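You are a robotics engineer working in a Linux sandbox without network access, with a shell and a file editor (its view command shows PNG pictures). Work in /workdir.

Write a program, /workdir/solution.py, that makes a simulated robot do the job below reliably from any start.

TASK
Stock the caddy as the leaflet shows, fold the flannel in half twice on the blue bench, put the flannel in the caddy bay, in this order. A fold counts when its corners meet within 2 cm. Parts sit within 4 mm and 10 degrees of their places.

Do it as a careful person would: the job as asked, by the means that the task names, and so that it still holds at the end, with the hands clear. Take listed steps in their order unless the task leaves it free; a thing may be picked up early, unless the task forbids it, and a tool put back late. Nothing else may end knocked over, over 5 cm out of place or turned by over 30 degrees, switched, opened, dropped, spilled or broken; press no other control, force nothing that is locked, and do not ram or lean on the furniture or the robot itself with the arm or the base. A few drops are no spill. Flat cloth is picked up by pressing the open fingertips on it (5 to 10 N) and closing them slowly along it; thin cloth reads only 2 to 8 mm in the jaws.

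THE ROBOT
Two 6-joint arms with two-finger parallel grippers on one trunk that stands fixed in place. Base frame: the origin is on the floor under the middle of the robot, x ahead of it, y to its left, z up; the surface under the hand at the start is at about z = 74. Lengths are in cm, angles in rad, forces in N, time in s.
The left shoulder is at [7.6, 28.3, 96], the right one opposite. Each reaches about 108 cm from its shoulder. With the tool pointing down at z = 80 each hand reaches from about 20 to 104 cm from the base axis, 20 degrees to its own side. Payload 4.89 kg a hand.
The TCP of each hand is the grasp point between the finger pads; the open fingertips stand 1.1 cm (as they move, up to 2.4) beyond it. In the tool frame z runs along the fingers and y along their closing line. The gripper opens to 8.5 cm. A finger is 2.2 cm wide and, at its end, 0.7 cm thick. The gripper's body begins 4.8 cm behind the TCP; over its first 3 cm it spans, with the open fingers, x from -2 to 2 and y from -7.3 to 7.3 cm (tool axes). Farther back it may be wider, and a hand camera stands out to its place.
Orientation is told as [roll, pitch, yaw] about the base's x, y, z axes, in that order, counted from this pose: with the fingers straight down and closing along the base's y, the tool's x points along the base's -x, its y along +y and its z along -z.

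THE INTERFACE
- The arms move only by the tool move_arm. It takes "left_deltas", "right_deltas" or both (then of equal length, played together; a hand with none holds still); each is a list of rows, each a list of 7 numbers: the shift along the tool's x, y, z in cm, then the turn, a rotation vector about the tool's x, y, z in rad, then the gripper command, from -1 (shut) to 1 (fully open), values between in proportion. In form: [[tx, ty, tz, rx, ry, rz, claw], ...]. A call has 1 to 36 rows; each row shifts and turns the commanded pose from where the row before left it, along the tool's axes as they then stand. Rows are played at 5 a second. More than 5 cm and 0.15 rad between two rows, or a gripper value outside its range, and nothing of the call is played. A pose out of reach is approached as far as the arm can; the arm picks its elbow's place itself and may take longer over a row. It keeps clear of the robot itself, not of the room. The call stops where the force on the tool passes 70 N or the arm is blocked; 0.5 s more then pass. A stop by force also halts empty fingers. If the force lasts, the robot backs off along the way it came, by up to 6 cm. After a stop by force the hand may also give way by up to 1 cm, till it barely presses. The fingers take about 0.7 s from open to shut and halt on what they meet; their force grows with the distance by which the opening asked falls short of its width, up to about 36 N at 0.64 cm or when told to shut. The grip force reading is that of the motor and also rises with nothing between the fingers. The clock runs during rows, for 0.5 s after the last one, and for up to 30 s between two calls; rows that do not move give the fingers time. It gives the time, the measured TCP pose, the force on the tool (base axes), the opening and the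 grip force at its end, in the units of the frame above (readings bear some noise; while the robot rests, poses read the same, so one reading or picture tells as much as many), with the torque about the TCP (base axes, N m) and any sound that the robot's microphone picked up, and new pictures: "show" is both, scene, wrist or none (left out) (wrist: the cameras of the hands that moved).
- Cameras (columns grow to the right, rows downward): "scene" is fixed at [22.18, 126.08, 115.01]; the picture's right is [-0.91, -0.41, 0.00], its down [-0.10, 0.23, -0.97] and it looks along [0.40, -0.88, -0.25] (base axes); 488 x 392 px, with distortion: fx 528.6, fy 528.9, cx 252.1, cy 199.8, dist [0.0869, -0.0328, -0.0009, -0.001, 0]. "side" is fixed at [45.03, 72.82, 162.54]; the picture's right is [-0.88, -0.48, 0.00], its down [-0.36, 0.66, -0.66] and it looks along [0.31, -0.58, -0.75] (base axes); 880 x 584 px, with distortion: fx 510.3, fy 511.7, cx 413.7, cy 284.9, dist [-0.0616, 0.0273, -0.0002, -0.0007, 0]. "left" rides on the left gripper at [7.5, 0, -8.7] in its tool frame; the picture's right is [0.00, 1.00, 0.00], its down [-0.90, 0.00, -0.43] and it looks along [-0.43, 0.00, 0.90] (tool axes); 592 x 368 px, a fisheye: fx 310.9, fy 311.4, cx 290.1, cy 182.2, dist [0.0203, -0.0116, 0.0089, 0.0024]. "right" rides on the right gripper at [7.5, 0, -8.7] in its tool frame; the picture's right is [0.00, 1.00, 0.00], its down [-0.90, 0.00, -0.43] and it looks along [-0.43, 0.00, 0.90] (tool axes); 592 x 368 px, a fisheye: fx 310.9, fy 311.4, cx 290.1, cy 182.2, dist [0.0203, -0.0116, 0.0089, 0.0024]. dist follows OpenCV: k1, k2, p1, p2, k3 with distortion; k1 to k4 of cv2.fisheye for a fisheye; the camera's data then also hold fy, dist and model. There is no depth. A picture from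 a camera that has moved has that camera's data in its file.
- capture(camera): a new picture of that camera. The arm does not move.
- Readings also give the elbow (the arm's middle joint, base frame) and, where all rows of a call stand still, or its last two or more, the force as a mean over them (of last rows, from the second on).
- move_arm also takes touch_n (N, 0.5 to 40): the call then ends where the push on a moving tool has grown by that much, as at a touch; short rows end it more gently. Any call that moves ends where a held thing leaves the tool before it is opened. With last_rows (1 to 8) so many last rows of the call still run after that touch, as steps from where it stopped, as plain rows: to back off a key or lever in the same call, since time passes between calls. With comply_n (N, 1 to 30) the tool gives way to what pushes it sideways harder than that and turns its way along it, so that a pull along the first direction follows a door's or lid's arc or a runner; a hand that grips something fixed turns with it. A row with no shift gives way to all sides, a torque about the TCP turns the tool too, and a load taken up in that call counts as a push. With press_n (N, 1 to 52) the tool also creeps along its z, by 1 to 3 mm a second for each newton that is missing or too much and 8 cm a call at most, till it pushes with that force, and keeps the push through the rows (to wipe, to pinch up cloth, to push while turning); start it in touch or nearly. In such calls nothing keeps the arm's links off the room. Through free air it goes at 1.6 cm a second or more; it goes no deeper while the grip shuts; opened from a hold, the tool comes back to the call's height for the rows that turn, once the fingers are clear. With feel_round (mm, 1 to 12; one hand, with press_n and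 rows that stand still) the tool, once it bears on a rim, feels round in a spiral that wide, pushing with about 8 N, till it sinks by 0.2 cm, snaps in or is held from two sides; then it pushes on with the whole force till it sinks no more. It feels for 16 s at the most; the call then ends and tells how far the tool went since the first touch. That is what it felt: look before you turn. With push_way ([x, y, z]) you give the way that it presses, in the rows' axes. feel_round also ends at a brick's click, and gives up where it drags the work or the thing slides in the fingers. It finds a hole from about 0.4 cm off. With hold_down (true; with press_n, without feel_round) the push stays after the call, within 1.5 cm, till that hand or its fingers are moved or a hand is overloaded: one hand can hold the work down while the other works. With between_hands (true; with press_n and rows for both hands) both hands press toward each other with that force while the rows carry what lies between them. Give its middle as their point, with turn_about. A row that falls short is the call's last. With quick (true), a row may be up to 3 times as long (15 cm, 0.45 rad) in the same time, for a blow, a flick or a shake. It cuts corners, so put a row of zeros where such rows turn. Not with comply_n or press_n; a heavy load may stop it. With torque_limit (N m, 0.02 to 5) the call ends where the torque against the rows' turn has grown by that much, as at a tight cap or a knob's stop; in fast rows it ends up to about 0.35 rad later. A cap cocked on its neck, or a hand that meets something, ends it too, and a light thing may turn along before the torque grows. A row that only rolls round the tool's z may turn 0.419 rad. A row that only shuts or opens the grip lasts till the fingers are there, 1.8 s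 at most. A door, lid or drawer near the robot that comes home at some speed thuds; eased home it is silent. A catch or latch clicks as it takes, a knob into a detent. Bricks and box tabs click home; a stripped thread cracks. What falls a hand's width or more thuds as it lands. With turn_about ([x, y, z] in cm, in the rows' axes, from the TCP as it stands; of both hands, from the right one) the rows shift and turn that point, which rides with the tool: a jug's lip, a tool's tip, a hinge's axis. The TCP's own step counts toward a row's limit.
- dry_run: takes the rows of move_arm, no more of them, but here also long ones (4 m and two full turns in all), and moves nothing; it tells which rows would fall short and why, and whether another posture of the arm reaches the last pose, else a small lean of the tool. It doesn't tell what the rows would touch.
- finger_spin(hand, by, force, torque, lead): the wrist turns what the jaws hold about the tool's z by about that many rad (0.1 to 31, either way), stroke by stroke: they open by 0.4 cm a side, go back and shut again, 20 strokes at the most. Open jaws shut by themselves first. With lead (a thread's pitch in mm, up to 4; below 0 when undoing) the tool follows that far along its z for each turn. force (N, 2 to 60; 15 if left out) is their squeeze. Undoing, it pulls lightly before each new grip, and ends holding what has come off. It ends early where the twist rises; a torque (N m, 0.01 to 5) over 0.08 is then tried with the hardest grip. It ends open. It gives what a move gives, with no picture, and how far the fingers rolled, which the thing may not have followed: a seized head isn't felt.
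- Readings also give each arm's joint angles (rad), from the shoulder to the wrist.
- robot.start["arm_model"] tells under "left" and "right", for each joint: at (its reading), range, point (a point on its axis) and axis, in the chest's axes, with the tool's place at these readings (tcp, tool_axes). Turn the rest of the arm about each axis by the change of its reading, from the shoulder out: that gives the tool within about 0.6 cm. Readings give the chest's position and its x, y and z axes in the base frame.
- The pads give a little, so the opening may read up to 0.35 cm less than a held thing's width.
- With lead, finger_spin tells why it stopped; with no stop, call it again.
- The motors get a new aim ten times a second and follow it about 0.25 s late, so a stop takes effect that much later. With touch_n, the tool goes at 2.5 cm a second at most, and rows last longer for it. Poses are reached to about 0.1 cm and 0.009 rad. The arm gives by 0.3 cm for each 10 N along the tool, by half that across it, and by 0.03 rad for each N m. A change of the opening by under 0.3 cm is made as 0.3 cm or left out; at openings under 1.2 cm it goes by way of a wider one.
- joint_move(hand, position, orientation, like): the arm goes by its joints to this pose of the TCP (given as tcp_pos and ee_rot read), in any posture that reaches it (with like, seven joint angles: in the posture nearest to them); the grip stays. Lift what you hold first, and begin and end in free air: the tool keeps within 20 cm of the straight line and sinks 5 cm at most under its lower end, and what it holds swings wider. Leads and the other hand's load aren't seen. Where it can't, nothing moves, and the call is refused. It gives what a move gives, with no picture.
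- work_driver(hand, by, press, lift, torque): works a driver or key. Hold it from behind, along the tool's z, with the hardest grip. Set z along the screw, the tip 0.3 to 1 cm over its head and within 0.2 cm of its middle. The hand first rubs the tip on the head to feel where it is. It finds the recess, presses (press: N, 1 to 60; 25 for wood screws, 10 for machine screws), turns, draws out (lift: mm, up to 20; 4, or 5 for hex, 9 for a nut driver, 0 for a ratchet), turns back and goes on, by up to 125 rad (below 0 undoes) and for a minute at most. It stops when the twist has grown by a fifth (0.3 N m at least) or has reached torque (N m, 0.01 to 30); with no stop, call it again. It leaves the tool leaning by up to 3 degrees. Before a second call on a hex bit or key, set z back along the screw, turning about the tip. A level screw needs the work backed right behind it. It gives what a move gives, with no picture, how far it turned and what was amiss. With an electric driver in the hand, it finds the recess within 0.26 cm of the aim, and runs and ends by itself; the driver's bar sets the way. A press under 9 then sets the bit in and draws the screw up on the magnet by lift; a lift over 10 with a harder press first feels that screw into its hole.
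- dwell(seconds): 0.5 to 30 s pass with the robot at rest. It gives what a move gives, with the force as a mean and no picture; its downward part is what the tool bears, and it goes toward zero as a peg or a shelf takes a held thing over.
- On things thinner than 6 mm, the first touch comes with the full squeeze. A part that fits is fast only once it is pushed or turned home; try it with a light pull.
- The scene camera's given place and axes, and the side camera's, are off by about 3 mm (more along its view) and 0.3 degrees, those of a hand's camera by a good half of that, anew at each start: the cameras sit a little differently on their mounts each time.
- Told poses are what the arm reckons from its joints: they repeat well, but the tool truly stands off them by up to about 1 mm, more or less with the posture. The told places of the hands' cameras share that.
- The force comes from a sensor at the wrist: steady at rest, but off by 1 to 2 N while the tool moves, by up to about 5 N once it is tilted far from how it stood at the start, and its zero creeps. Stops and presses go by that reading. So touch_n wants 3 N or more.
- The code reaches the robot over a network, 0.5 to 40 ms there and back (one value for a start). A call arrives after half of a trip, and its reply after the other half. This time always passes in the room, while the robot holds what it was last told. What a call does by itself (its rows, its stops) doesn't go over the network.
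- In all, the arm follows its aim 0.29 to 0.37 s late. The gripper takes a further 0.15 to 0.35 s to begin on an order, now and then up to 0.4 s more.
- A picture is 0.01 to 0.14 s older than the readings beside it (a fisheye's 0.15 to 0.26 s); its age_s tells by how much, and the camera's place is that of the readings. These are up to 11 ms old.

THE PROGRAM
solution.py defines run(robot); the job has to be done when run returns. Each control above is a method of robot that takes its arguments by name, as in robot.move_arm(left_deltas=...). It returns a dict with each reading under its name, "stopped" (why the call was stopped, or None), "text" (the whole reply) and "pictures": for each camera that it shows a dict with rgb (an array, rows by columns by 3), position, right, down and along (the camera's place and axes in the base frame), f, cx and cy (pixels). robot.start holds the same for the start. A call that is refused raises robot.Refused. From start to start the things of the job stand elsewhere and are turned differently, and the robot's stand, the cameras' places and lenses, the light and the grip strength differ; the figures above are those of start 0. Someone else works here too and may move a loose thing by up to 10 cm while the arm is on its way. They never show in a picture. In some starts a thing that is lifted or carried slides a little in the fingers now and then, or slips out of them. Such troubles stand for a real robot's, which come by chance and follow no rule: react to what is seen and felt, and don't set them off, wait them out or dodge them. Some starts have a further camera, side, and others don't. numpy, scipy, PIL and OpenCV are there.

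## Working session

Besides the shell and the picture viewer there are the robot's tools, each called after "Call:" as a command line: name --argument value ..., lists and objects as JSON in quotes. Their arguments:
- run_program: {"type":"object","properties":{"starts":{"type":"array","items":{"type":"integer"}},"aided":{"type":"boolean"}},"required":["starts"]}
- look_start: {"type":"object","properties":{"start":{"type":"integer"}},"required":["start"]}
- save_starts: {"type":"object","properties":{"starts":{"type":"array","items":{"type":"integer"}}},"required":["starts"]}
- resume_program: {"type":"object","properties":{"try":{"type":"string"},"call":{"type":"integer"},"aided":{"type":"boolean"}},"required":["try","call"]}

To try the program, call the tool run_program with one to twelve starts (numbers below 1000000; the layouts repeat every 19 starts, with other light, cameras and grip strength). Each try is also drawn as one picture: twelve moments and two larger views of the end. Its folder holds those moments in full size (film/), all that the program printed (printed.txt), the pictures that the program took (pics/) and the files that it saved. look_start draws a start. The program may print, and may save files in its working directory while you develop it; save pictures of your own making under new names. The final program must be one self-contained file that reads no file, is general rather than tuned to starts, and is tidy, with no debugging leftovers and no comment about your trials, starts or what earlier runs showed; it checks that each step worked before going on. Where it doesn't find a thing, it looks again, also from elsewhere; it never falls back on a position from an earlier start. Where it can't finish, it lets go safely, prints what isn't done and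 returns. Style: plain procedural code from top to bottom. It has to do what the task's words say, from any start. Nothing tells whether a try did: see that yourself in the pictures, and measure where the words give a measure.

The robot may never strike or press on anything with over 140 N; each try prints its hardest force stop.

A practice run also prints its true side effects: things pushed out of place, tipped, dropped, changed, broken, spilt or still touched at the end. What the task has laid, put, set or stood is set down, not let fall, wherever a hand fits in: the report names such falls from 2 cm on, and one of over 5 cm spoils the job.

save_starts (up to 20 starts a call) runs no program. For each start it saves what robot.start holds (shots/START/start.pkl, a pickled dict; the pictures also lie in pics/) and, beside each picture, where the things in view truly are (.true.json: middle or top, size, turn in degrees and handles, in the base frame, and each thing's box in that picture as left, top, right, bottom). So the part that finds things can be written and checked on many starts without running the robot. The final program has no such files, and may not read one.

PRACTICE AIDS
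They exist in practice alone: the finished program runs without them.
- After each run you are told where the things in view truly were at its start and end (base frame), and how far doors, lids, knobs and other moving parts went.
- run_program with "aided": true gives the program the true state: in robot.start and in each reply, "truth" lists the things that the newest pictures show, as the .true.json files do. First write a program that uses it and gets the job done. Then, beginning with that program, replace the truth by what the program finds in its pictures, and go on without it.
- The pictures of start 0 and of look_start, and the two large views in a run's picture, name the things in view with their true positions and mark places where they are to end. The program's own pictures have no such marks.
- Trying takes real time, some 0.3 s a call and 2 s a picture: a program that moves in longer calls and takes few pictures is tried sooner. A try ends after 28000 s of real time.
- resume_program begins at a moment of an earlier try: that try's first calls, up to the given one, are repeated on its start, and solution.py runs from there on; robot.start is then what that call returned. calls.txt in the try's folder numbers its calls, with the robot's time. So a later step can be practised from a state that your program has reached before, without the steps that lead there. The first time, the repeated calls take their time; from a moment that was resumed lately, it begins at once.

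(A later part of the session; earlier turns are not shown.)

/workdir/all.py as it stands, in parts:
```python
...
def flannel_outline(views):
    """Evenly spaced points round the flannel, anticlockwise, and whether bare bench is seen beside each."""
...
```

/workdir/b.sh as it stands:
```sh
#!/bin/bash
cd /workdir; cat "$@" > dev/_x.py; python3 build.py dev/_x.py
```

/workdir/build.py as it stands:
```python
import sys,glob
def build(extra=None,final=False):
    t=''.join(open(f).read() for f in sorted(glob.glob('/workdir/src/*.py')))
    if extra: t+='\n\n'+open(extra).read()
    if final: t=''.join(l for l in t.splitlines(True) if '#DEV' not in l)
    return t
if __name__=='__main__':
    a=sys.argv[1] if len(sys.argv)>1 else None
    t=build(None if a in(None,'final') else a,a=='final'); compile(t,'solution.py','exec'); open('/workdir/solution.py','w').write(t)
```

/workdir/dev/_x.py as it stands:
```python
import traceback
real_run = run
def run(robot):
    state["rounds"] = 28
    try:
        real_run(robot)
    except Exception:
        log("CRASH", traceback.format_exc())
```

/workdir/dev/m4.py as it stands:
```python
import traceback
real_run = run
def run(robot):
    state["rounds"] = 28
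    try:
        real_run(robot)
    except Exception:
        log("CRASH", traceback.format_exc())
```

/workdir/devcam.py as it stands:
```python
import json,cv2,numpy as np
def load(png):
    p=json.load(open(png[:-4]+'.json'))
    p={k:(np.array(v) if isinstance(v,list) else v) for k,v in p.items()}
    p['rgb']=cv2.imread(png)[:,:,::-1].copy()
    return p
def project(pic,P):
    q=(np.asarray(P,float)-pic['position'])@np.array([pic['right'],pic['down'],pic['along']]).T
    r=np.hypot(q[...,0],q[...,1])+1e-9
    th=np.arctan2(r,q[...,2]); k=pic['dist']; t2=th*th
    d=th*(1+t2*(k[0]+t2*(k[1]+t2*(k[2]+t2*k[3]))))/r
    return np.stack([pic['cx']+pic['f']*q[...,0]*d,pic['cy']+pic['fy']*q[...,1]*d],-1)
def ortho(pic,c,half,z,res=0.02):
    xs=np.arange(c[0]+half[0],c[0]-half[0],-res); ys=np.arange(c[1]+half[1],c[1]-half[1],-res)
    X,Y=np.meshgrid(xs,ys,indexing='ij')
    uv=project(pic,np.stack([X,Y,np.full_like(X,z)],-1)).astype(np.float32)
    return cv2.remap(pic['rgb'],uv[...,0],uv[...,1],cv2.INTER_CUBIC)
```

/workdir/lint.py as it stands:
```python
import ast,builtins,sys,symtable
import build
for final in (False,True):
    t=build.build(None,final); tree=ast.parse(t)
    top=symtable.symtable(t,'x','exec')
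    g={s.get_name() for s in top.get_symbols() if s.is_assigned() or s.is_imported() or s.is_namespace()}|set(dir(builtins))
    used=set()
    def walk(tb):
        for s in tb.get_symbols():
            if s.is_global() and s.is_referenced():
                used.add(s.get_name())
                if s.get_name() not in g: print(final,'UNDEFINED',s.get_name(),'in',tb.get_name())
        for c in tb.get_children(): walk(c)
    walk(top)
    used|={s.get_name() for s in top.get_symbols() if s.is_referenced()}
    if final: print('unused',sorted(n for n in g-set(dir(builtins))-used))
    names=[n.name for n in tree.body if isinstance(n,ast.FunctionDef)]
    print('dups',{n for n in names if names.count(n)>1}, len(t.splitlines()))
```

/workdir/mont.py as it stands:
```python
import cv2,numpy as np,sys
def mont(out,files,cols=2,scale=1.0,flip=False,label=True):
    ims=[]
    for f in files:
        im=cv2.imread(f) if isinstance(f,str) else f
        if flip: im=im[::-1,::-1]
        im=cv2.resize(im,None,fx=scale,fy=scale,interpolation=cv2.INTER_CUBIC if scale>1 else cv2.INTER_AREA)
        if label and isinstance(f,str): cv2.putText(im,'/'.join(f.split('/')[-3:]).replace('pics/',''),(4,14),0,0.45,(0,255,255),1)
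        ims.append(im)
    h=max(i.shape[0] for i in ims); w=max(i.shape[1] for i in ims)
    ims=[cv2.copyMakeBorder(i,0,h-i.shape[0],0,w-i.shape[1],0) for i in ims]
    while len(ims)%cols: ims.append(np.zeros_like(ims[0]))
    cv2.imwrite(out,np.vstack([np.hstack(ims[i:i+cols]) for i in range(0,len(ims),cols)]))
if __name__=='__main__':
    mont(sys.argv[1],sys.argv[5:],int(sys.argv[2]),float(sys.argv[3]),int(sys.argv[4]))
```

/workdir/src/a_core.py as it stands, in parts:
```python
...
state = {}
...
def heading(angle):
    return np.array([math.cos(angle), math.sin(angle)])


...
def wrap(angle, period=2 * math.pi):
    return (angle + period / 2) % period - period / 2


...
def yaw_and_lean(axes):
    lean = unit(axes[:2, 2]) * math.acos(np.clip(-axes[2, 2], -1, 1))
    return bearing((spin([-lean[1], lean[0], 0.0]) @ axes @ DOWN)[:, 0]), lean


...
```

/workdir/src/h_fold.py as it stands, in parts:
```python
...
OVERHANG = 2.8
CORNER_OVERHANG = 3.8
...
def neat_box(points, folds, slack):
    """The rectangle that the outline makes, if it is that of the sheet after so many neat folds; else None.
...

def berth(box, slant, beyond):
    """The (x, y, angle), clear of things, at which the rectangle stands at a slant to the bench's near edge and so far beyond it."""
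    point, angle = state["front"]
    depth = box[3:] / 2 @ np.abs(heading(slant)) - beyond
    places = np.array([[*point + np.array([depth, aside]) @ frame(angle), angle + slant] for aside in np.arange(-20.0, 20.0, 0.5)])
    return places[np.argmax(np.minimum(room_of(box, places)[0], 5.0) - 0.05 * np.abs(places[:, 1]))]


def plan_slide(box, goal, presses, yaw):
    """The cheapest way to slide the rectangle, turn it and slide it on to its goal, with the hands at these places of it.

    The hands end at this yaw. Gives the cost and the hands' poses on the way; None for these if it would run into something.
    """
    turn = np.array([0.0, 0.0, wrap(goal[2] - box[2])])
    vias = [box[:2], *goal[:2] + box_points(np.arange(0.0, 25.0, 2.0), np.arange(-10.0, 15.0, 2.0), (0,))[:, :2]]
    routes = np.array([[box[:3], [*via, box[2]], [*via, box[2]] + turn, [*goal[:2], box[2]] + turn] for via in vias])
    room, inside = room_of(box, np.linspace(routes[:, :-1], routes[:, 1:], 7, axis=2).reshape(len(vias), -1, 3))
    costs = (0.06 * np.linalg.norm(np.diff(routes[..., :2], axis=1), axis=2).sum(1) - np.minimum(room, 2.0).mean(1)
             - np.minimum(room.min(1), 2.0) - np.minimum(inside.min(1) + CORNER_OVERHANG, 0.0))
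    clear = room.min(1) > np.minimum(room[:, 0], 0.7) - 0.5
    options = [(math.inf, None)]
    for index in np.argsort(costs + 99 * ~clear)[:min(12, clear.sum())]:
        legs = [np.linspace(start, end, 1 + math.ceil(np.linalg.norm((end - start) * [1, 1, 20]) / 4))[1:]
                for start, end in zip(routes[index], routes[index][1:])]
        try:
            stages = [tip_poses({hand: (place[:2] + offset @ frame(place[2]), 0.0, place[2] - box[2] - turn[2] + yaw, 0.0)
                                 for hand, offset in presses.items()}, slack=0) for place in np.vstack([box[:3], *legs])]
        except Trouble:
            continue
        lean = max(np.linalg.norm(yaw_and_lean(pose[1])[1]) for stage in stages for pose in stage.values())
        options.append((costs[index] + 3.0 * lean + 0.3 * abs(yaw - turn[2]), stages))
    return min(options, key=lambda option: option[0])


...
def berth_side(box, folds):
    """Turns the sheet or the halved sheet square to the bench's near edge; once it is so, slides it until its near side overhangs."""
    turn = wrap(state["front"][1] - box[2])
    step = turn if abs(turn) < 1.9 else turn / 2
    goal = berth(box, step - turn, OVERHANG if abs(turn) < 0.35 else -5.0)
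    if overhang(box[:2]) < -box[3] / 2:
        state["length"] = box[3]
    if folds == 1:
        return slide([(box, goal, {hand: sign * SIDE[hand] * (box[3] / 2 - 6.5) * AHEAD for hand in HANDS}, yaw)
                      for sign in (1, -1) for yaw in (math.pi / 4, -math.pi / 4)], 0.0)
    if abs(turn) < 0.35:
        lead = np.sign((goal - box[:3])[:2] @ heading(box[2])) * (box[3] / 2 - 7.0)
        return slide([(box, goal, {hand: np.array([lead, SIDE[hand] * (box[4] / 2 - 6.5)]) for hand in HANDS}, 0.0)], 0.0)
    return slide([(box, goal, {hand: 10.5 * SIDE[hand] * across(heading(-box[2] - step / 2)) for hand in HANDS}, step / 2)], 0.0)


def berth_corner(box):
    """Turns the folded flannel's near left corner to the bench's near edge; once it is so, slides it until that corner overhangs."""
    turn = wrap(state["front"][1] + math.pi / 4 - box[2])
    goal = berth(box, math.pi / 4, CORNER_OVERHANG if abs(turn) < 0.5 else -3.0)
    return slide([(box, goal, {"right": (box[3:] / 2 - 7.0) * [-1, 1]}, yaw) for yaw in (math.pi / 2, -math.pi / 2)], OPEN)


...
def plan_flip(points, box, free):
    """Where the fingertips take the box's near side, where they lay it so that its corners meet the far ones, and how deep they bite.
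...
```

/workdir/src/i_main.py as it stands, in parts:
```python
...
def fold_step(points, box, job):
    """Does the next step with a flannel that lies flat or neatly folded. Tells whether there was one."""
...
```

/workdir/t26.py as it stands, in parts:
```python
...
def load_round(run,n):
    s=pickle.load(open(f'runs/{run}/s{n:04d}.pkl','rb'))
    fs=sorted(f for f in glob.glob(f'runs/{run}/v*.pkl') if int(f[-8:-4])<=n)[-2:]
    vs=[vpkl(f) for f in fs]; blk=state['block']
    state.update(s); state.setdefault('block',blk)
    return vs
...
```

```bash
cd /workdir
python3 - <<'E'
import re
p='src/h_fold.py'; s=open(p).read()
s=s.replace('''def berth(box, slant, beyond):
    """The (x, y, angle), clear of things, at which the rectangle stands at a slant to the bench's near edge and so far beyond it."""
    point, angle = state["front"]
    depth = box[3:] / 2 @ np.abs(heading(slant)) - beyond
''','''def berth(box, slant, beyond):
    """The (x, y, angle), clear of things, at which the rectangle stands at a slant to the bench's near edge and so far beyond it.

    With no overhang it stands far enough in to turn without a corner catching on that edge.
    """
    point, angle = state["front"]
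    depth = box[3:] / 2 @ np.abs(heading(slant)) - beyond if beyond else np.linalg.norm(box[3:]) / 2 + 2.0
''')
s=s.replace('''             - np.minimum(room.min(1), 2.0) - np.minimum(inside.min(1) + CORNER_OVERHANG, 0.0))
''','''             - np.minimum(room.min(1), 2.0) - np.minimum(inside.min(1) + CORNER_OVERHANG, 0.0)
             - 2.0 * abs(turn[2]) * np.minimum(inside[:, 7:14].min(1) - 1.5, 0.0))
''')
s=s.replace("goal = berth(box, step - turn, OVERHANG if abs(turn) < 0.35 else -5.0)","goal = berth(box, step - turn, OVERHANG * (abs(turn) < 0.35))")
s=s.replace("goal = berth(box, math.pi / 4, CORNER_OVERHANG if abs(turn) < 0.5 else -3.0)","goal = berth(box, math.pi / 4, CORNER_OVERHANG * (abs(turn) < 0.5))")
s=s.replace("np.arange(0.0, 25.0, 2.0), np.arange(-10.0, 15.0, 2.0)","np.arange(0.0, 17.0, 1.0), np.arange(-10.0, 15.0, 2.0)")
open(p,'w').write(s)
E
python3 lint.py; cat t30.py; ls runs/043_start61 | head -30; ls runs/043_start61/*.pkl | wc -l; df -h /workdir | tail -1
```

```text
dups set() 2229
unused ['run']
dups set() 2142
from t26 import *
import off
off.log=log
def fake_slide(options,width):
    t=time.time(); (cost,stages),box,goal=min(((plan_slide(*o),*o[:2]) for o in options),key=lambda p:p[0][0])
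    print('    slide cost %.2f'%cost,box,goal,'n',stages and len(stages),'t %.1f'%(time.time()-t))
    if stages:
        for st in (stages[0],stages[-1]): print('      ',{h:(p[0].round(1).tolist(),np.r_[yaw_and_lean(p[1])].round(2).tolist()) for h,p in st.items()})
    return stages and wrap(goal[2]-box[2])
off.slide=fake_slide
off.iron=lambda spots,poses,width: print('    iron',{h:(spots[h][0],np.r_[yaw_and_lean(poses[h][1])]) for h in poses},round(width,1))
off.flip=lambda points,box,free: print('    flip',free,plan_flip(points,box,free) and '')
off.put_in_bay=lambda *a: print('    bay'); off.centre_in_bay=lambda:0
I=np.eye(2)
for run,n,folds,ways,rough in [('039_start57',413,0,None,None),('039_start57',528,0,None,[]),('039_start67',499,0,None,[]),('039_start67',499,0,-I,[]),('039_start58',596,0,I,[]),('039_start58',619,1,I,[]),('039_start58',619,1,I*[[1],[-1]],[]),('039_start58',619,1,I,[(np.array([1,1.]),1.2),(np.array([1,-1.]),1)]),('039_start72',530,1,I[::-1],[]),('039_start67',555,1,I[::-1],[]),('039_start67',578,2,I[::-1],[]),('039_start58',687,2,frame(0.75*np.pi),[])]:
    vs=load_round(run,n); pts,real=flannel_outline(vs); print(run,n,np.round(vs[1]['T']['flannel']['own_corners'],1).tolist())
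    box=neat_box(pts,folds,1.3)
    if box is None: continue
    job=dict(folds=folds,ways=ways,rough=rough,attempt=0,blunts=np.zeros(4)); fold_step(pts,box,job)
calls.txt
film
film.png
log.txt
pics
printed.txt
s0250.pkl
s0291.pkl
s0315.pkl
s0339.pkl
s0363.pkl
s0380.pkl
s0404.pkl
s0415.pkl
s0426.pkl
s0437.pkl
s0463.pkl
s0487.pkl
s0498.pkl
s0509.pkl
s0520.pkl
s0543.pkl
s0554.pkl
s0565.pkl
s0588.pkl
s0599.pkl
s0610.pkl
solution.py
v0002.pkl
v0003.pkl
188
/dev/vda        252G  9.6G   72G  12% /
```

```bash
cd /workdir; cat off.py; cat sv.py; grep -n "slide\|front" runs/043_start61/log.txt runs/043_start63/log.txt | cut -c1-220
```

```text
import sys,glob,json,pickle; sys.path.insert(0,'/workdir')
import build as _b
exec(compile(_b.build(),'/workdir/all.py','exec')); open('/workdir/all.py','w').write(_b.build())
from devcam import load
from truth import truth
from mont import mont
state.update(mount={h:np.zeros(6) for h in HANDS},pose={})
CAMAX=np.array([[0,1,0],[-0.9024,0,-0.4309],[-0.4309,0,0.9024]]).T
def vpng(f,width=8.5):
    p=load(f); h='left' if 'left' in f.split('/')[-1] else 'right'
    A=np.array([p['right'],p['down'],p['along']]).T@CAMAX.T
    return make_view(p,h,(p['position']-A@CAMERA_AT,A),width)
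def vpkl(f):
    p,h,pose,w,m,T=pickle.load(open(f,'rb')); state['mount'][h]=m
    v=make_view(p,h,pose,w); v['hand']=h; v['T']={t['name']:t for t in T or []}; v['width']=w
    import re
    st=int(re.search(r'start(\d+)',f).group(1))%19; t=truth(st); b=(t if isinstance(t,dict) else {x['name']:x for x in t})['caddy bay']['top']; state['caddy']=np.array([b[0]-3.8,b[1],0,76.3])
    k=(t if isinstance(t,dict) else {x['name']:x for x in t})['dauber block']; k=v['T'].get('dauber block',k); yw=math.radians(k['yaw']); state['block']=dict(middle=np.array(k['centre']),yaw=yw,axes=spin(yw*UP))
    return v
def bgr(v,g=1.3): return cv2.convertScaleAbs(np.ascontiguousarray(v['rgb'][:,:,::-1]),alpha=g)
def outline(im,m,c):
    cv2.drawContours(im,cv2.findContours(m.astype(np.uint8),cv2.RETR_LIST,cv2.CHAIN_APPROX_NONE)[0],-1,c,1)
import sys,pickle,cv2,numpy as np,glob
from mont import mont
# sv.py cols scale RUN:n,n RUN:n ...   shows pictures by call number
ims=[]
for a in sys.argv[3:]:
    d,ns=a.split(':')
    for n in ns.split(','):
        p=pickle.load(open(f'runs/{d}/v{int(n):04d}.pkl','rb'))[0]
        i=cv2.convertScaleAbs(np.ascontiguousarray(np.asarray(p['rgb'])[:,:,::-1]),alpha=1.3); cv2.putText(i,d[-7:]+':'+n,(4,18),0,0.65,(0,255,255),2); ims.append(i)
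mont('v/a.png',ims,int(sys.argv[1]),float(sys.argv[2]))
runs/043_start61/log.txt:325:[397|247|462] front 572 (array([49.87,  0.  ]), -0.0005397342795806443)
runs/043_start61/log.txt:681:[773|415|1248] slide -3.51 [67.74  0.68  3.11 33.15 28.86] [69.57 -0.01  1.55]
runs/043_start61/log.txt:702:[793|426|1280] slide -3.53 [69.77  0.73  1.59 32.39 29.11] [71.06 -0.01 -0.  ]
runs/043_start61/log.txt:825:[934|487|1560] slide -3.29 [71.62  0.16 -3.13 33.64 29.04] [69.52 -0.01 -1.56]
runs/043_start61/log.txt:846:[954|498|1589] slide -3.39 [69.93 -0.01 -1.59 33.23 29.22] [71.48 -0.01 -0.  ]
runs/043_start61/log.txt:867:[973|509|1617] slide -3.15 [71.91  0.28 -0.08 32.01 28.02] [63.07 -0.01 -0.  ]
runs/043_start61/log.txt:938:[1022|543|1693] slide -3.2 [71.19 -0.39 -1.57 28.96 15.89] [69.35 -0.01 -0.  ]
runs/043_start61/log.txt:959:[1041|554|1727] slide -2.84 [69.68 -0.28 -0.02 29.19 15.99] [61.67 -0.01 -0.  ]
runs/043_start61/log.txt:1030:[1091|588|1812] slide -3.45 [69.44 -0.22 -1.5  16.42 14.46] [63.78 -0.01  0.78]
runs/043_start61/log.txt:1047:[1114|599|1842] slide -3.1 [64.67 -0.27  0.72 16.7  14.73] [57.18 -0.    0.78]
runs/043_start63/log.txt:287:[355|219|417] front 574 (array([54.87,  0.  ]), -0.0009762583421325561)
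runs/043_start63/log.txt:399:[482|273|686] slide -3.55 [73.02 -0.11 -3.13 29.47 33.27] [76.58 -0.02 -1.57]
runs/043_start63/log.txt:420:[501|284|715] slide -3.62 [76.73 -0.14 -1.6  29.   33.54] [74.37 -0.02 -0.  ]
runs/043_start63/log.txt:499:[568|319|828] slide -3.63 [74.4   0.12 -3.13 29.64 33.29] [76.59 -0.02 -1.57]
runs/043_start63/log.txt:520:[587|330|862] slide -3.64 [76.25 -0.49 -1.58 28.67 33.27] [74.21 -0.02 -0.  ]
runs/043_start63/log.txt:541:[606|341|894] slide -3.51 [74.83 -0.57 -0.01 29.19 32.72] [66.67 -0.01 -0.  ]
runs/043_start63/log.txt:612:[655|375|981] slide -3.33 [74.3  -0.02  1.57 33.54 14.76] [76.64 -0.02 -0.  ]
runs/043_start63/log.txt:633:[675|386|1009] slide -3.01 [76.49 -0.03 -0.01 33.68 14.5 ] [68.91 -0.01 -0.  ]
runs/043_start63/log.txt:704:[726|420|1114] slide -3.23 [77.98  0.13  3.12 17.06 14.6 ] [69.07 -0.01  0.78]
runs/043_start63/log.txt:721:[749|431|1154] slide -3.09 [69.75  0.21  0.8  17.01 14.85] [62.34 -0.01  0.78]
```

```bash
cd /workdir; cat t26.py | head -20; cat > t31.py <<'E'
from t26 import *
import off
off.log=log
def fake_slide(options,width):
    t=time.time(); (cost,stages),box,goal=min(((plan_slide(*o),*o[:2]) for o in options),key=lambda p:p[0][0])
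    print('    slide cost %.2f'%cost,box,goal,'n',stages and len(stages),'t %.1f'%(time.time()-t))
    if stages:
        print('      ',[np.mean([p[0][:2] for p in st.values()],0).round(0).tolist() for st in stages], 'lean %.2f'%max(np.linalg.norm(yaw_and_lean(p[1])[1]) for st in stages for p in st.values()))
    return stages and wrap(goal[2]-box[2])
off.slide=fake_slide
off.sweep_corner=lambda *a:0
off.flip=lambda points,box,free: print('    flip',free,plan_flip(points,box,free) and '')
off.put_in_bay=lambda *a: print('    bay'); off.centre_in_bay=lambda:0
I=np.eye(2)
for run,n,folds,ways,rough in [('043_start61',487,0,-I,[]),('039_start67',499,0,-I,[]),('039_start67',499,0,I[::-1],[]),('039_start58',619,1,I*[[1],[-1]],[]),('039_start67',555,1,I[::-1],[]),('039_start67',555,1,I,[]),('039_start67',578,2,I[::-1],[])]:
    vs=load_round(run,n); pts,real=flannel_outline(vs); print(run,n,state['front'],np.round(vs[1]['T']['flannel']['own_corners'],1).tolist())
    box=neat_box(pts,folds,1.3)
    if box is None: continue
    job=dict(folds=folds,ways=ways,rough=rough,attempt=0,blunts=np.zeros(4)); fold_step(pts,box,job)
E
python3 t31.py 2>&1 | cut -c1-330
```

```text
from off import *
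import os,time,off
def log(*a): print('   ',*a)
def load_round(run,n):
    s=pickle.load(open(f'runs/{run}/s{n:04d}.pkl','rb'))
    fs=sorted(f for f in glob.glob(f'runs/{run}/v*.pkl') if int(f[-8:-4])<=n)[-2:]
    vs=[vpkl(f) for f in fs]; blk=state['block']
    state.update(s); state.setdefault('block',blk)
    return vs
if __name__=='__main__':
  for run,n,folds,ow in [('038_start35',273,0,(0,0)),('038_start35',301,0,(0,0)),('038_start35',312,0,(0,0)),('038_start35',335,1,(1,0)),('038_start35',346,1,(0,1)),('038_start35',369,2,(1,1)),('038_start35',380,2,(-1.4,0))]:
    vs=load_round(run,n); pts,real=flannel_outline(vs); print(run,n,state['front'])
    box=neat_box(pts,folds,1.0); print(' box',box)
    if box is None: continue
    cs=free_corners(pts,box,np.array(ow,float)); print(' corners',[(c[0],round(c[2],2)) for c in cs], [overhang(corner_of(box,s)).round(1) for s in CORNERS])
    def iron(spots,poses,width): print('   iron',{h:(spots[h][0],np.r_[yaw_and_lean(poses[h][1])]) for h in poses},width)
    off.iron=iron; off.log=log; t=time.time(); iron_corners(cs); print(' t',round(time.time()-t,1))
043_start61 487 (array([49.87,  0.  ]), -0.0005397342795806443) [[88.2, -14.1, 74.1], [87.9, 14.7, 74.1], [54.8, 14.2, 74.9], [55.0, -13.6, 75.3]]
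    BOX 0 [71.62  0.16  0.02 33.64 29.04] ragged 0.23 [0.14 0.69 0.53 0.37] False
    slide cost -3.25 [71.62  0.16 -3.13 33.64 29.04] [74.09 -0.01 -1.56] n 12 t 0.3
       [[72.0, 0.0], [73.0, 2.0], [74.0, 4.0], [74.0, 4.0], [74.0, 4.0], [74.0, 4.0], [74.0, 4.0], [74.0, 4.0], [74.0, 4.0], [74.0, 4.0], [74.0, 4.0], [74.0, -0.0]] lean 0.00
039_start67 499 (array([64.64,  0.  ]), 0.006527023535278722) [[71.4, -17.7, 74.1], [98.8, -15.8, 74.1], [100.4, 16.1, 74.5], [72.1, 14.2, 74.1]]
    BOX 0 [85.45 -0.65  0.02 28.88 33.27] ragged 0.30 [ 0.99  0.05 -0.11  1.29] False
    slide cost -2.81 [85.45 -0.65 -3.12 28.88 33.27] [88.65  1.66 -1.56] n 10 t 0.2
       [[85.0, -1.0], [88.0, 2.0], [89.0, 2.0], [89.0, 2.0], [89.0, 2.0], [89.0, 2.0], [89.0, 2.0], [89.0, 2.0], [88.0, 2.0], [88.0, 2.0]] lean 0.24
039_start67 499 (array([64.64,  0.  ]), 0.006527023535278722) [[71.4, -17.7, 74.1], [98.8, -15.8, 74.1], [100.4, 16.1, 74.5], [72.1, 14.2, 74.1]]
    BOX 0 [85.45 -0.65  0.02 28.88 33.27] ragged 0.30 [ 0.99  0.05 -0.11  1.29] False
    slide cost -2.80 [85.45 -0.65  1.59 33.27 28.88] [88.65  1.66  0.01] n 10 t 0.3
       [[85.0, -1.0], [88.0, 2.0], [88.0, 2.0], [89.0, 2.0], [89.0, 2.0], [89.0, 2.0], [89.0, 2.0], [89.0, 2.0], [89.0, 2.0], [88.0, 2.0]] lean 0.24
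039_start58 619 (array([54.89,  0.  ]), -0.0005979870355782273) [[81.4, -16.9, 74.1], [80.8, -16.7, 74.4], [81.3, 16.3, 75.5], [81.1, 16.5, 75.1]]
    BOX 1 [74.2  -0.06 -0.01 14.53 33.6 ] ragged 0.15 [0.16 0.48 0.11 0.26] False
    slide cost -3.55 [74.2  -0.06 -1.58 33.6  14.53] [75.19 -0.01 -0.  ] n 10 t 1.0
       [[74.0, -0.0], [74.0, -0.0], [74.0, -0.0], [74.0, -0.0], [74.0, -0.0], [74.0, -0.0], [74.0, -0.0], [74.0, -0.0], [74.0, -0.0], [75.0, -0.0]] lean 0.05
039_start67 555 (array([64.64,  0.  ]), 0.006527023535278722) [[95.9, 6.1, 74.7], [94.3, 5.6, 74.1], [62.7, 8.2, 72.9], [62.8, 6.8, 75.4]]
    BOX 1 [78.76  0.32 -0.02 33.81 14.23] ragged 0.28 [ 0.32  0.26  0.98 -0.32] True
    bites [2.19 2.38] spots [64.31  4.12] [64.37 -4.41] ends [92.13  3.57] [91.81 -4.96] aside -0.11
    flip ['left'] 
039_start67 555 (array([64.64,  0.  ]), 0.006527023535278722) [[95.9, 6.1, 74.7], [94.3, 5.6, 74.1], [62.7, 8.2, 72.9], [62.8, 6.8, 75.4]]
    BOX 1 [78.76  0.32 -0.02 33.81 14.23] ragged 0.28 [ 0.32  0.26  0.98 -0.32] True
    slide cost inf [78.86  0.32  1.56 14.23 33.6 ] [84.88  0.13  0.01] n None t 0.8
039_start67 578 (array([64.64,  0.  ]), 0.006527023535278722) [[94.5, 6.6, 74.5], [93.0, 5.9, 74.1], [94.5, 7.4, 75.8], [95.0, 6.3, 74.1]]
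    BOX 2 [86.82  0.25  0.   16.59 14.32] ragged 0.15 [0.08 0.23 0.65 0.13] False
    slide cost -3.03 [86.82  0.25 -1.57 14.32 16.59] [77.6   0.08  0.79] n 16 t 0.2
       [[88.0, 0.0], [88.0, 1.0], [88.0, 1.0], [88.0, 1.0], [87.0, 1.0], [87.0, 1.0], [87.0, 1.0], [87.0, 1.0], [87.0, 2.0], [86.0, 1.0], [86.0, 1.0], [86.0, 1.0], [86.0, 1.0], [83.0, 1.0], [80.0, 1.0], [77.0, 1.0]] lean 0.06
```

```bash
cd /workdir; ./b.sh dev/m4.py
```

```text
(no output)
```

Call:
run_program --starts '[73,74,75,76,83,86,88,89]' --aided true

```text
start 73: the program ran to its end; ended at 1578 s after 805 calls; force stops 0; side effects: none; picture: runs/044_start73/film.png
truly, at the start (base frame, cm): cream jar middle [78.9, -8.3, 76.3], turned 176.0 degrees; welt brush middle [60.3, 28.1, 75.9], turned -101.0 degrees; suede eraser middle [70.1, 34.6, 75.7], turned -122.0 degrees; white dauber middle [75.9, 28.7, 76.9], turned 124.0 degrees; red dauber middle [62.8, 18.8, 76.9], turned -24.0 degrees; flannel middle [88.7, 15.5, 76.0], its own corners [[93.8, 23.1, 77.9], [93.1, 14.1, 74.1], [93.6, 5.9, 77.0], [81.4, 21.3, 74.1]], 22% lying open; blue bench top [89.7, -9.7, 74.0], turned -90.0 degrees; caddy bay top [81.2, -43.2, 74.5], turned -90.0 degrees; dauber block middle [62.2, 7.3, 75.0], turned -90.0 degrees
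truly, at the end (base frame, cm): cream jar middle [66.0, -35.4, 76.8], turned -109.0 degrees; welt brush middle [67.8, -44.4, 76.4], turned -90.0 degrees; suede eraser middle [64.0, -44.2, 76.2], turned -90.0 degrees; white dauber middle [64.0, -51.7, 77.3], turned 96.0 degrees; red dauber middle [67.8, -51.7, 77.3], turned -40.0 degrees; flannel middle [82.2, -42.1, 75.4], its own corners [[73.6, -35.4, 74.7], [74.9, -35.8, 76.0], [74.2, -34.4, 74.8], [80.6, -35.1, 75.2]], 26% lying open; blue bench top [89.7, -9.7, 74.0], turned -90.0 degrees; caddy bay top [81.2, -43.2, 74.5], turned -90.0 degrees; laces middle [67.2, 66.5, 74.9], turned -85.0 degrees; shine caddy middle [77.4, -43.2, 75.5], turned -90.0 degrees; glue middle [67.2, 76.0, 74.9], turned -85.0 degrees

start 74: the program ran to its end; ended at 1120 s after 625 calls; force stops 0; side effects: none; picture: runs/044_start74/film.png
truly, at the start (base frame, cm): cream jar middle [74.6, 52.7, 76.3], turned -26.0 degrees; welt brush middle [68.0, 43.5, 75.9], turned 108.0 degrees; suede eraser middle [63.5, 27.5, 75.7], turned 46.0 degrees; white dauber middle [70.5, 22.1, 76.9], turned 94.0 degrees; red dauber middle [76.8, 45.1, 76.9], turned 48.0 degrees; flannel middle [88.5, 28.0, 76.0], its own corners [[95.5, 37.2, 75.6], [92.8, 27.5, 74.1], [96.1, 17.4, 75.4], [80.2, 33.2, 74.1]], 26% lying open; blue bench top [89.7, 0.3, 74.0], turned -90.0 degrees; caddy bay top [81.2, -33.2, 74.5], turned -90.0 degrees; dauber block middle [62.2, 17.3, 75.0], turned -90.0 degrees
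truly, at the end (base frame, cm): cream jar middle [66.0, -25.6, 76.8], turned 35.0 degrees; welt brush middle [67.9, -34.2, 76.4], turned 90.0 degrees; suede eraser middle [64.0, -34.4, 76.2], turned 90.0 degrees; white dauber middle [64.0, -41.8, 77.3], turned 77.0 degrees; red dauber middle [67.9, -41.8, 77.3], turned 17.0 degrees; flannel middle [81.0, -32.8, 75.0], its own corners [[73.3, -24.8, 75.2], [74.8, -24.6, 75.8], [74.7, -24.9, 74.6], [75.9, -26.4, 75.1]], 26% lying open; blue bench top [89.7, 0.3, 74.0], turned -90.0 degrees; caddy bay top [81.2, -33.2, 74.5], turned -90.0 degrees; dauber block middle [62.4, 17.1, 75.0], turned -90.0 degrees; shine caddy middle [77.4, -33.2, 75.5], turned -90.0 degrees

start 75: the program ran to its end; ended at 906 s after 558 calls; force stops 0; side effects: none; picture: runs/044_start75/film.png
truly, at the start (base frame, cm): cream jar middle [64.0, 38.2, 76.3], turned -58.0 degrees; welt brush middle [86.0, 49.4, 75.9], turned -24.0 degrees; suede eraser middle [63.3, 30.8, 75.7], turned 31.0 degrees; white dauber middle [81.1, 13.6, 76.9], turned -17.0 degrees; red dauber middle [75.5, 34.9, 76.9], turned 109.0 degrees; flannel middle [90.0, 30.4, 75.8], its own corners [[94.4, 39.1, 77.5], [96.0, 29.0, 74.1], [97.1, 19.9, 76.8], [85.7, 33.5, 74.1]], 30% lying open; blue bench top [89.7, 0.3, 74.0], turned -90.0 degrees; caddy bay top [81.2, -33.2, 74.5], turned -90.0 degrees; dauber block middle [62.2, 17.3, 75.0], turned -90.0 degrees; shine caddy middle [77.4, -33.2, 75.5], turned -90.0 degrees
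truly, at the end (base frame, cm): cream jar middle [66.0, -25.5, 76.8], turned 17.0 degrees; welt brush middle [67.8, -34.2, 76.4], turned -90.0 degrees; suede eraser middle [63.9, -34.3, 76.2], turned -90.0 degrees; white dauber middle [64.0, -41.8, 77.3], turned -32.0 degrees; red dauber middle [67.7, -41.8, 77.3], turned 86.0 degrees; flannel middle [80.3, -33.1, 75.1], its own corners [[73.5, -25.2, 75.6], [73.5, -25.8, 75.6], [73.6, -24.6, 74.8], [73.7, -25.1, 75.4]], 25% lying open; blue bench top [89.7, 0.3, 74.0], turned -90.0 degrees; caddy bay top [81.2, -33.2, 74.5], turned -90.0 degrees; dauber block middle [62.3, 17.3, 75.0], turned -90.0 degrees; shine caddy middle [77.4, -33.2, 75.5], turned -90.0 degrees

start 76: the program ran to its end; ended at 790 s after 476 calls; force stops 0; side effects: none; picture: runs/044_start76/film.png
truly, at the start (base frame, cm): cream jar middle [77.6, 42.9, 76.3], turned -107.0 degrees; welt brush middle [89.7, 31.7, 75.9], turned -58.0 degrees; suede eraser middle [73.2, 13.4, 75.7], turned 69.0 degrees; white dauber middle [62.6, 19.9, 76.9], turned -127.0 degrees; red dauber middle [77.7, 27.4, 76.9], turned 180.0 degrees; flannel middle [91.1, 15.1, 75.8], its own corners [[97.4, 22.6, 74.4], [95.0, 13.3, 74.1], [95.9, 4.3, 76.1], [80.1, 21.1, 74.1]], 28% lying open; blue bench top [94.7, -9.7, 74.0], turned -90.0 degrees; caddy bay top [86.2, -43.2, 74.5], turned -90.0 degrees; dauber block middle [67.2, 7.3, 75.0], turned -90.0 degrees
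truly, at the end (base frame, cm): cream jar middle [71.0, -35.7, 76.8], turned -33.0 degrees; welt brush middle [72.8, -44.3, 76.4], turned -90.0 degrees; suede eraser middle [68.9, -44.5, 76.2], turned 90.0 degrees; white dauber middle [69.0, -52.0, 77.3], turned -142.0 degrees; red dauber middle [72.9, -51.8, 77.3], turned 144.0 degrees; flannel middle [86.2, -42.3, 74.9], its own corners [[78.4, -35.6, 74.8], [78.5, -36.2, 74.9], [78.1, -35.0, 74.9], [78.9, -34.8, 74.9]], 27% lying open; blue bench top [94.7, -9.7, 74.0], turned -90.0 degrees; caddy bay top [86.2, -43.3, 74.5], turned -90.0 degrees; laces middle [72.2, 66.5, 74.9], turned -85.0 degrees

start 83: the program ran to its end; ended at 1162 s after 651 calls; force stops 0; side effects: none; picture: runs/044_start83/film.png
truly, at the start (base frame, cm): cream jar middle [71.7, 31.9, 76.3], turned -10.0 degrees; welt brush middle [84.9, 39.0, 75.9], turned 157.0 degrees; suede eraser middle [76.8, 23.5, 75.7], turned 119.0 degrees; white dauber middle [63.7, 17.5, 76.9], turned 159.0 degrees; red dauber middle [74.8, 0.1, 76.9], turned -2.0 degrees; flannel middle [87.9, 21.2, 76.1], its own corners [[97.9, 24.9, 74.1], [88.8, 18.2, 74.1], [86.0, 8.7, 76.6], [83.3, 29.4, 74.1]], 26% lying open; blue bench top [94.7, -9.7, 74.0], turned -90.0 degrees; caddy bay top [86.2, -43.2, 74.5], turned -90.0 degrees; shine caddy middle [82.4, -43.2, 75.5], turned -90.0 degrees; dauber block middle [67.2, 7.3, 75.0], turned -90.0 degrees
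truly, at the end (base frame, cm): cream jar middle [71.0, -35.6, 76.8], turned 51.0 degrees; welt brush middle [72.8, -44.4, 76.4], turned 90.0 degrees; suede eraser middle [69.1, -44.5, 76.2], turned 90.0 degrees; white dauber middle [69.1, -51.9, 77.3], turned 144.0 degrees; red dauber middle [72.9, -51.8, 77.3], turned -37.0 degrees; flannel middle [85.9, -42.7, 75.0], its own corners [[78.2, -35.8, 74.6], [78.6, -36.2, 76.5], [78.4, -35.2, 75.7], [78.3, -35.9, 75.4]], 27% lying open; blue bench top [94.7, -9.7, 74.0], turned -90.0 degrees; caddy bay top [86.2, -43.2, 74.5], turned -90.0 degrees; laces middle [72.2, 66.5, 74.9], turned -85.0 degrees

start 86: the program ran to its end; ended at 1286 s after 707 calls; force stops 0; side effects: none; picture: runs/044_start86/film.png
truly, at the start (base frame, cm): cream jar middle [76.1, 26.5, 76.3], turned -112.0 degrees; welt brush middle [93.3, 42.0, 75.9], turned -109.0 degrees; suede eraser middle [87.9, -5.7, 75.7], turned -96.0 degrees; white dauber middle [74.0, 34.4, 76.9], turned -23.0 degrees; red dauber middle [75.0, 41.5, 76.9], turned -130.0 degrees; flannel middle [100.8, 19.8, 76.0], its own corners [[107.1, 28.5, 74.8], [103.4, 18.8, 74.1], [105.1, 10.9, 78.0], [92.0, 23.8, 74.1]], 26% lying open; blue bench top [99.7, -4.7, 74.0], turned -90.0 degrees; caddy bay top [91.2, -38.2, 74.5], turned -90.0 degrees; dauber block middle [72.2, 12.3, 75.0], turned -90.0 degrees
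truly, at the end (base frame, cm): cream jar middle [76.0, -30.4, 76.8], turned -48.0 degrees; welt brush middle [77.7, -39.3, 76.4], turned -90.0 degrees; suede eraser middle [73.9, -39.2, 76.2], turned -90.0 degrees; white dauber middle [74.0, -46.8, 77.3], turned -39.0 degrees; red dauber middle [77.9, -46.8, 77.3], turned -124.0 degrees; flannel middle [91.5, -37.7, 75.2], its own corners [[84.4, -29.8, 74.6], [84.2, -30.8, 75.9], [83.1, -31.0, 75.6], [83.4, -32.8, 75.4]], 26% lying open; blue bench top [99.7, -4.7, 74.0], turned -90.0 degrees; caddy bay top [91.2, -38.2, 74.5], turned -90.0 degrees

start 88: the program ran to its end; ended at 1268 s after 717 calls; force stops 0; side effects: none; picture: runs/044_start88/film.png
truly, at the start (base frame, cm): cream jar middle [82.1, 41.7, 76.3], turned -75.0 degrees; welt brush middle [79.6, 30.9, 75.9], turned -62.0 degrees; suede eraser middle [72.0, 43.8, 75.7], turned 2.0 degrees; white dauber middle [87.6, -0.6, 76.9], turned 46.0 degrees; red dauber middle [72.1, 35.3, 76.9], turned -24.0 degrees; flannel middle [95.7, 25.9, 76.2], its own corners [[101.2, 37.0, 74.7], [100.4, 25.5, 74.2], [103.0, 15.5, 76.3], [86.1, 30.2, 74.1]], 28% lying open; blue bench top [99.7, 0.3, 74.0], turned -90.0 degrees; caddy bay top [91.2, -33.2, 74.5], turned -90.0 degrees; dauber block middle [72.2, 17.3, 75.0], turned -90.0 degrees; shine caddy middle [87.4, -33.2, 75.5], turned -90.0 degrees
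truly, at the end (base frame, cm): cream jar middle [75.8, -25.6, 76.8], turned -14.0 degrees; welt brush middle [77.6, -34.3, 76.4], turned -90.0 degrees; suede eraser middle [73.8, -34.4, 76.2], turned -90.0 degrees; white dauber middle [73.9, -42.0, 77.3], turned 11.0 degrees; red dauber middle [77.7, -42.0, 77.3], turned -76.0 degrees; flannel middle [91.5, -32.6, 75.3], its own corners [[83.7, -25.0, 76.5], [85.3, -25.0, 76.7], [85.7, -25.0, 74.6], [84.9, -25.0, 76.3]], 26% lying open; blue bench top [99.7, 0.3, 74.0], turned -90.0 degrees; caddy bay top [91.1, -33.2, 74.5], turned -90.0 degrees; dauber block middle [72.3, 17.4, 75.0], turned -90.0 degrees; shine caddy middle [87.4, -33.2, 75.5], turned -90.0 degrees

start 89: the program ran to its end; ended at 878 s after 524 calls; force stops 0; side effects: none; picture: runs/044_start89/film.png
truly, at the start (base frame, cm): cream jar middle [80.7, 41.8, 76.3], turned 13.0 degrees; welt brush middle [70.9, 20.7, 75.9], turned 7.0 degrees; suede eraser middle [74.4, 44.9, 75.7], turned 68.0 degrees; white dauber middle [77.8, 29.5, 76.9], turned -99.0 degrees; red dauber middle [83.2, -6.0, 76.9], turned 71.0 degrees; flannel middle [98.1, 18.3, 75.9], its own corners [[106.6, 24.9, 74.8], [100.8, 16.2, 74.1], [100.7, 13.9, 75.1], [90.9, 26.4, 74.1]], 26% lying open; blue bench top [99.7, -4.7, 74.0], turned -90.0 degrees; caddy bay top [91.2, -38.2, 74.5], turned -90.0 degrees; dauber block middle [72.2, 12.3, 75.0], turned -90.0 degrees
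truly, at the end (base frame, cm): cream jar middle [75.9, -30.4, 76.8], turned 74.0 degrees; welt brush middle [77.8, -39.2, 76.4], turned 90.0 degrees; suede eraser middle [73.9, -39.2, 76.2], turned 90.0 degrees; white dauber middle [74.1, -46.7, 77.3], turned -135.0 degrees; red dauber middle [77.7, -46.7, 77.3], turned 56.0 degrees; flannel middle [91.3, -37.2, 75.1], its own corners [[83.3, -30.6, 75.9], [83.8, -31.2, 76.3], [83.8, -29.5, 74.6], [83.7, -30.0, 74.7]], 26% lying open; blue bench top [99.7, -4.7, 74.0], turned -90.0 degrees; caddy bay top [91.2, -38.2, 74.5], turned -90.0 degrees
```

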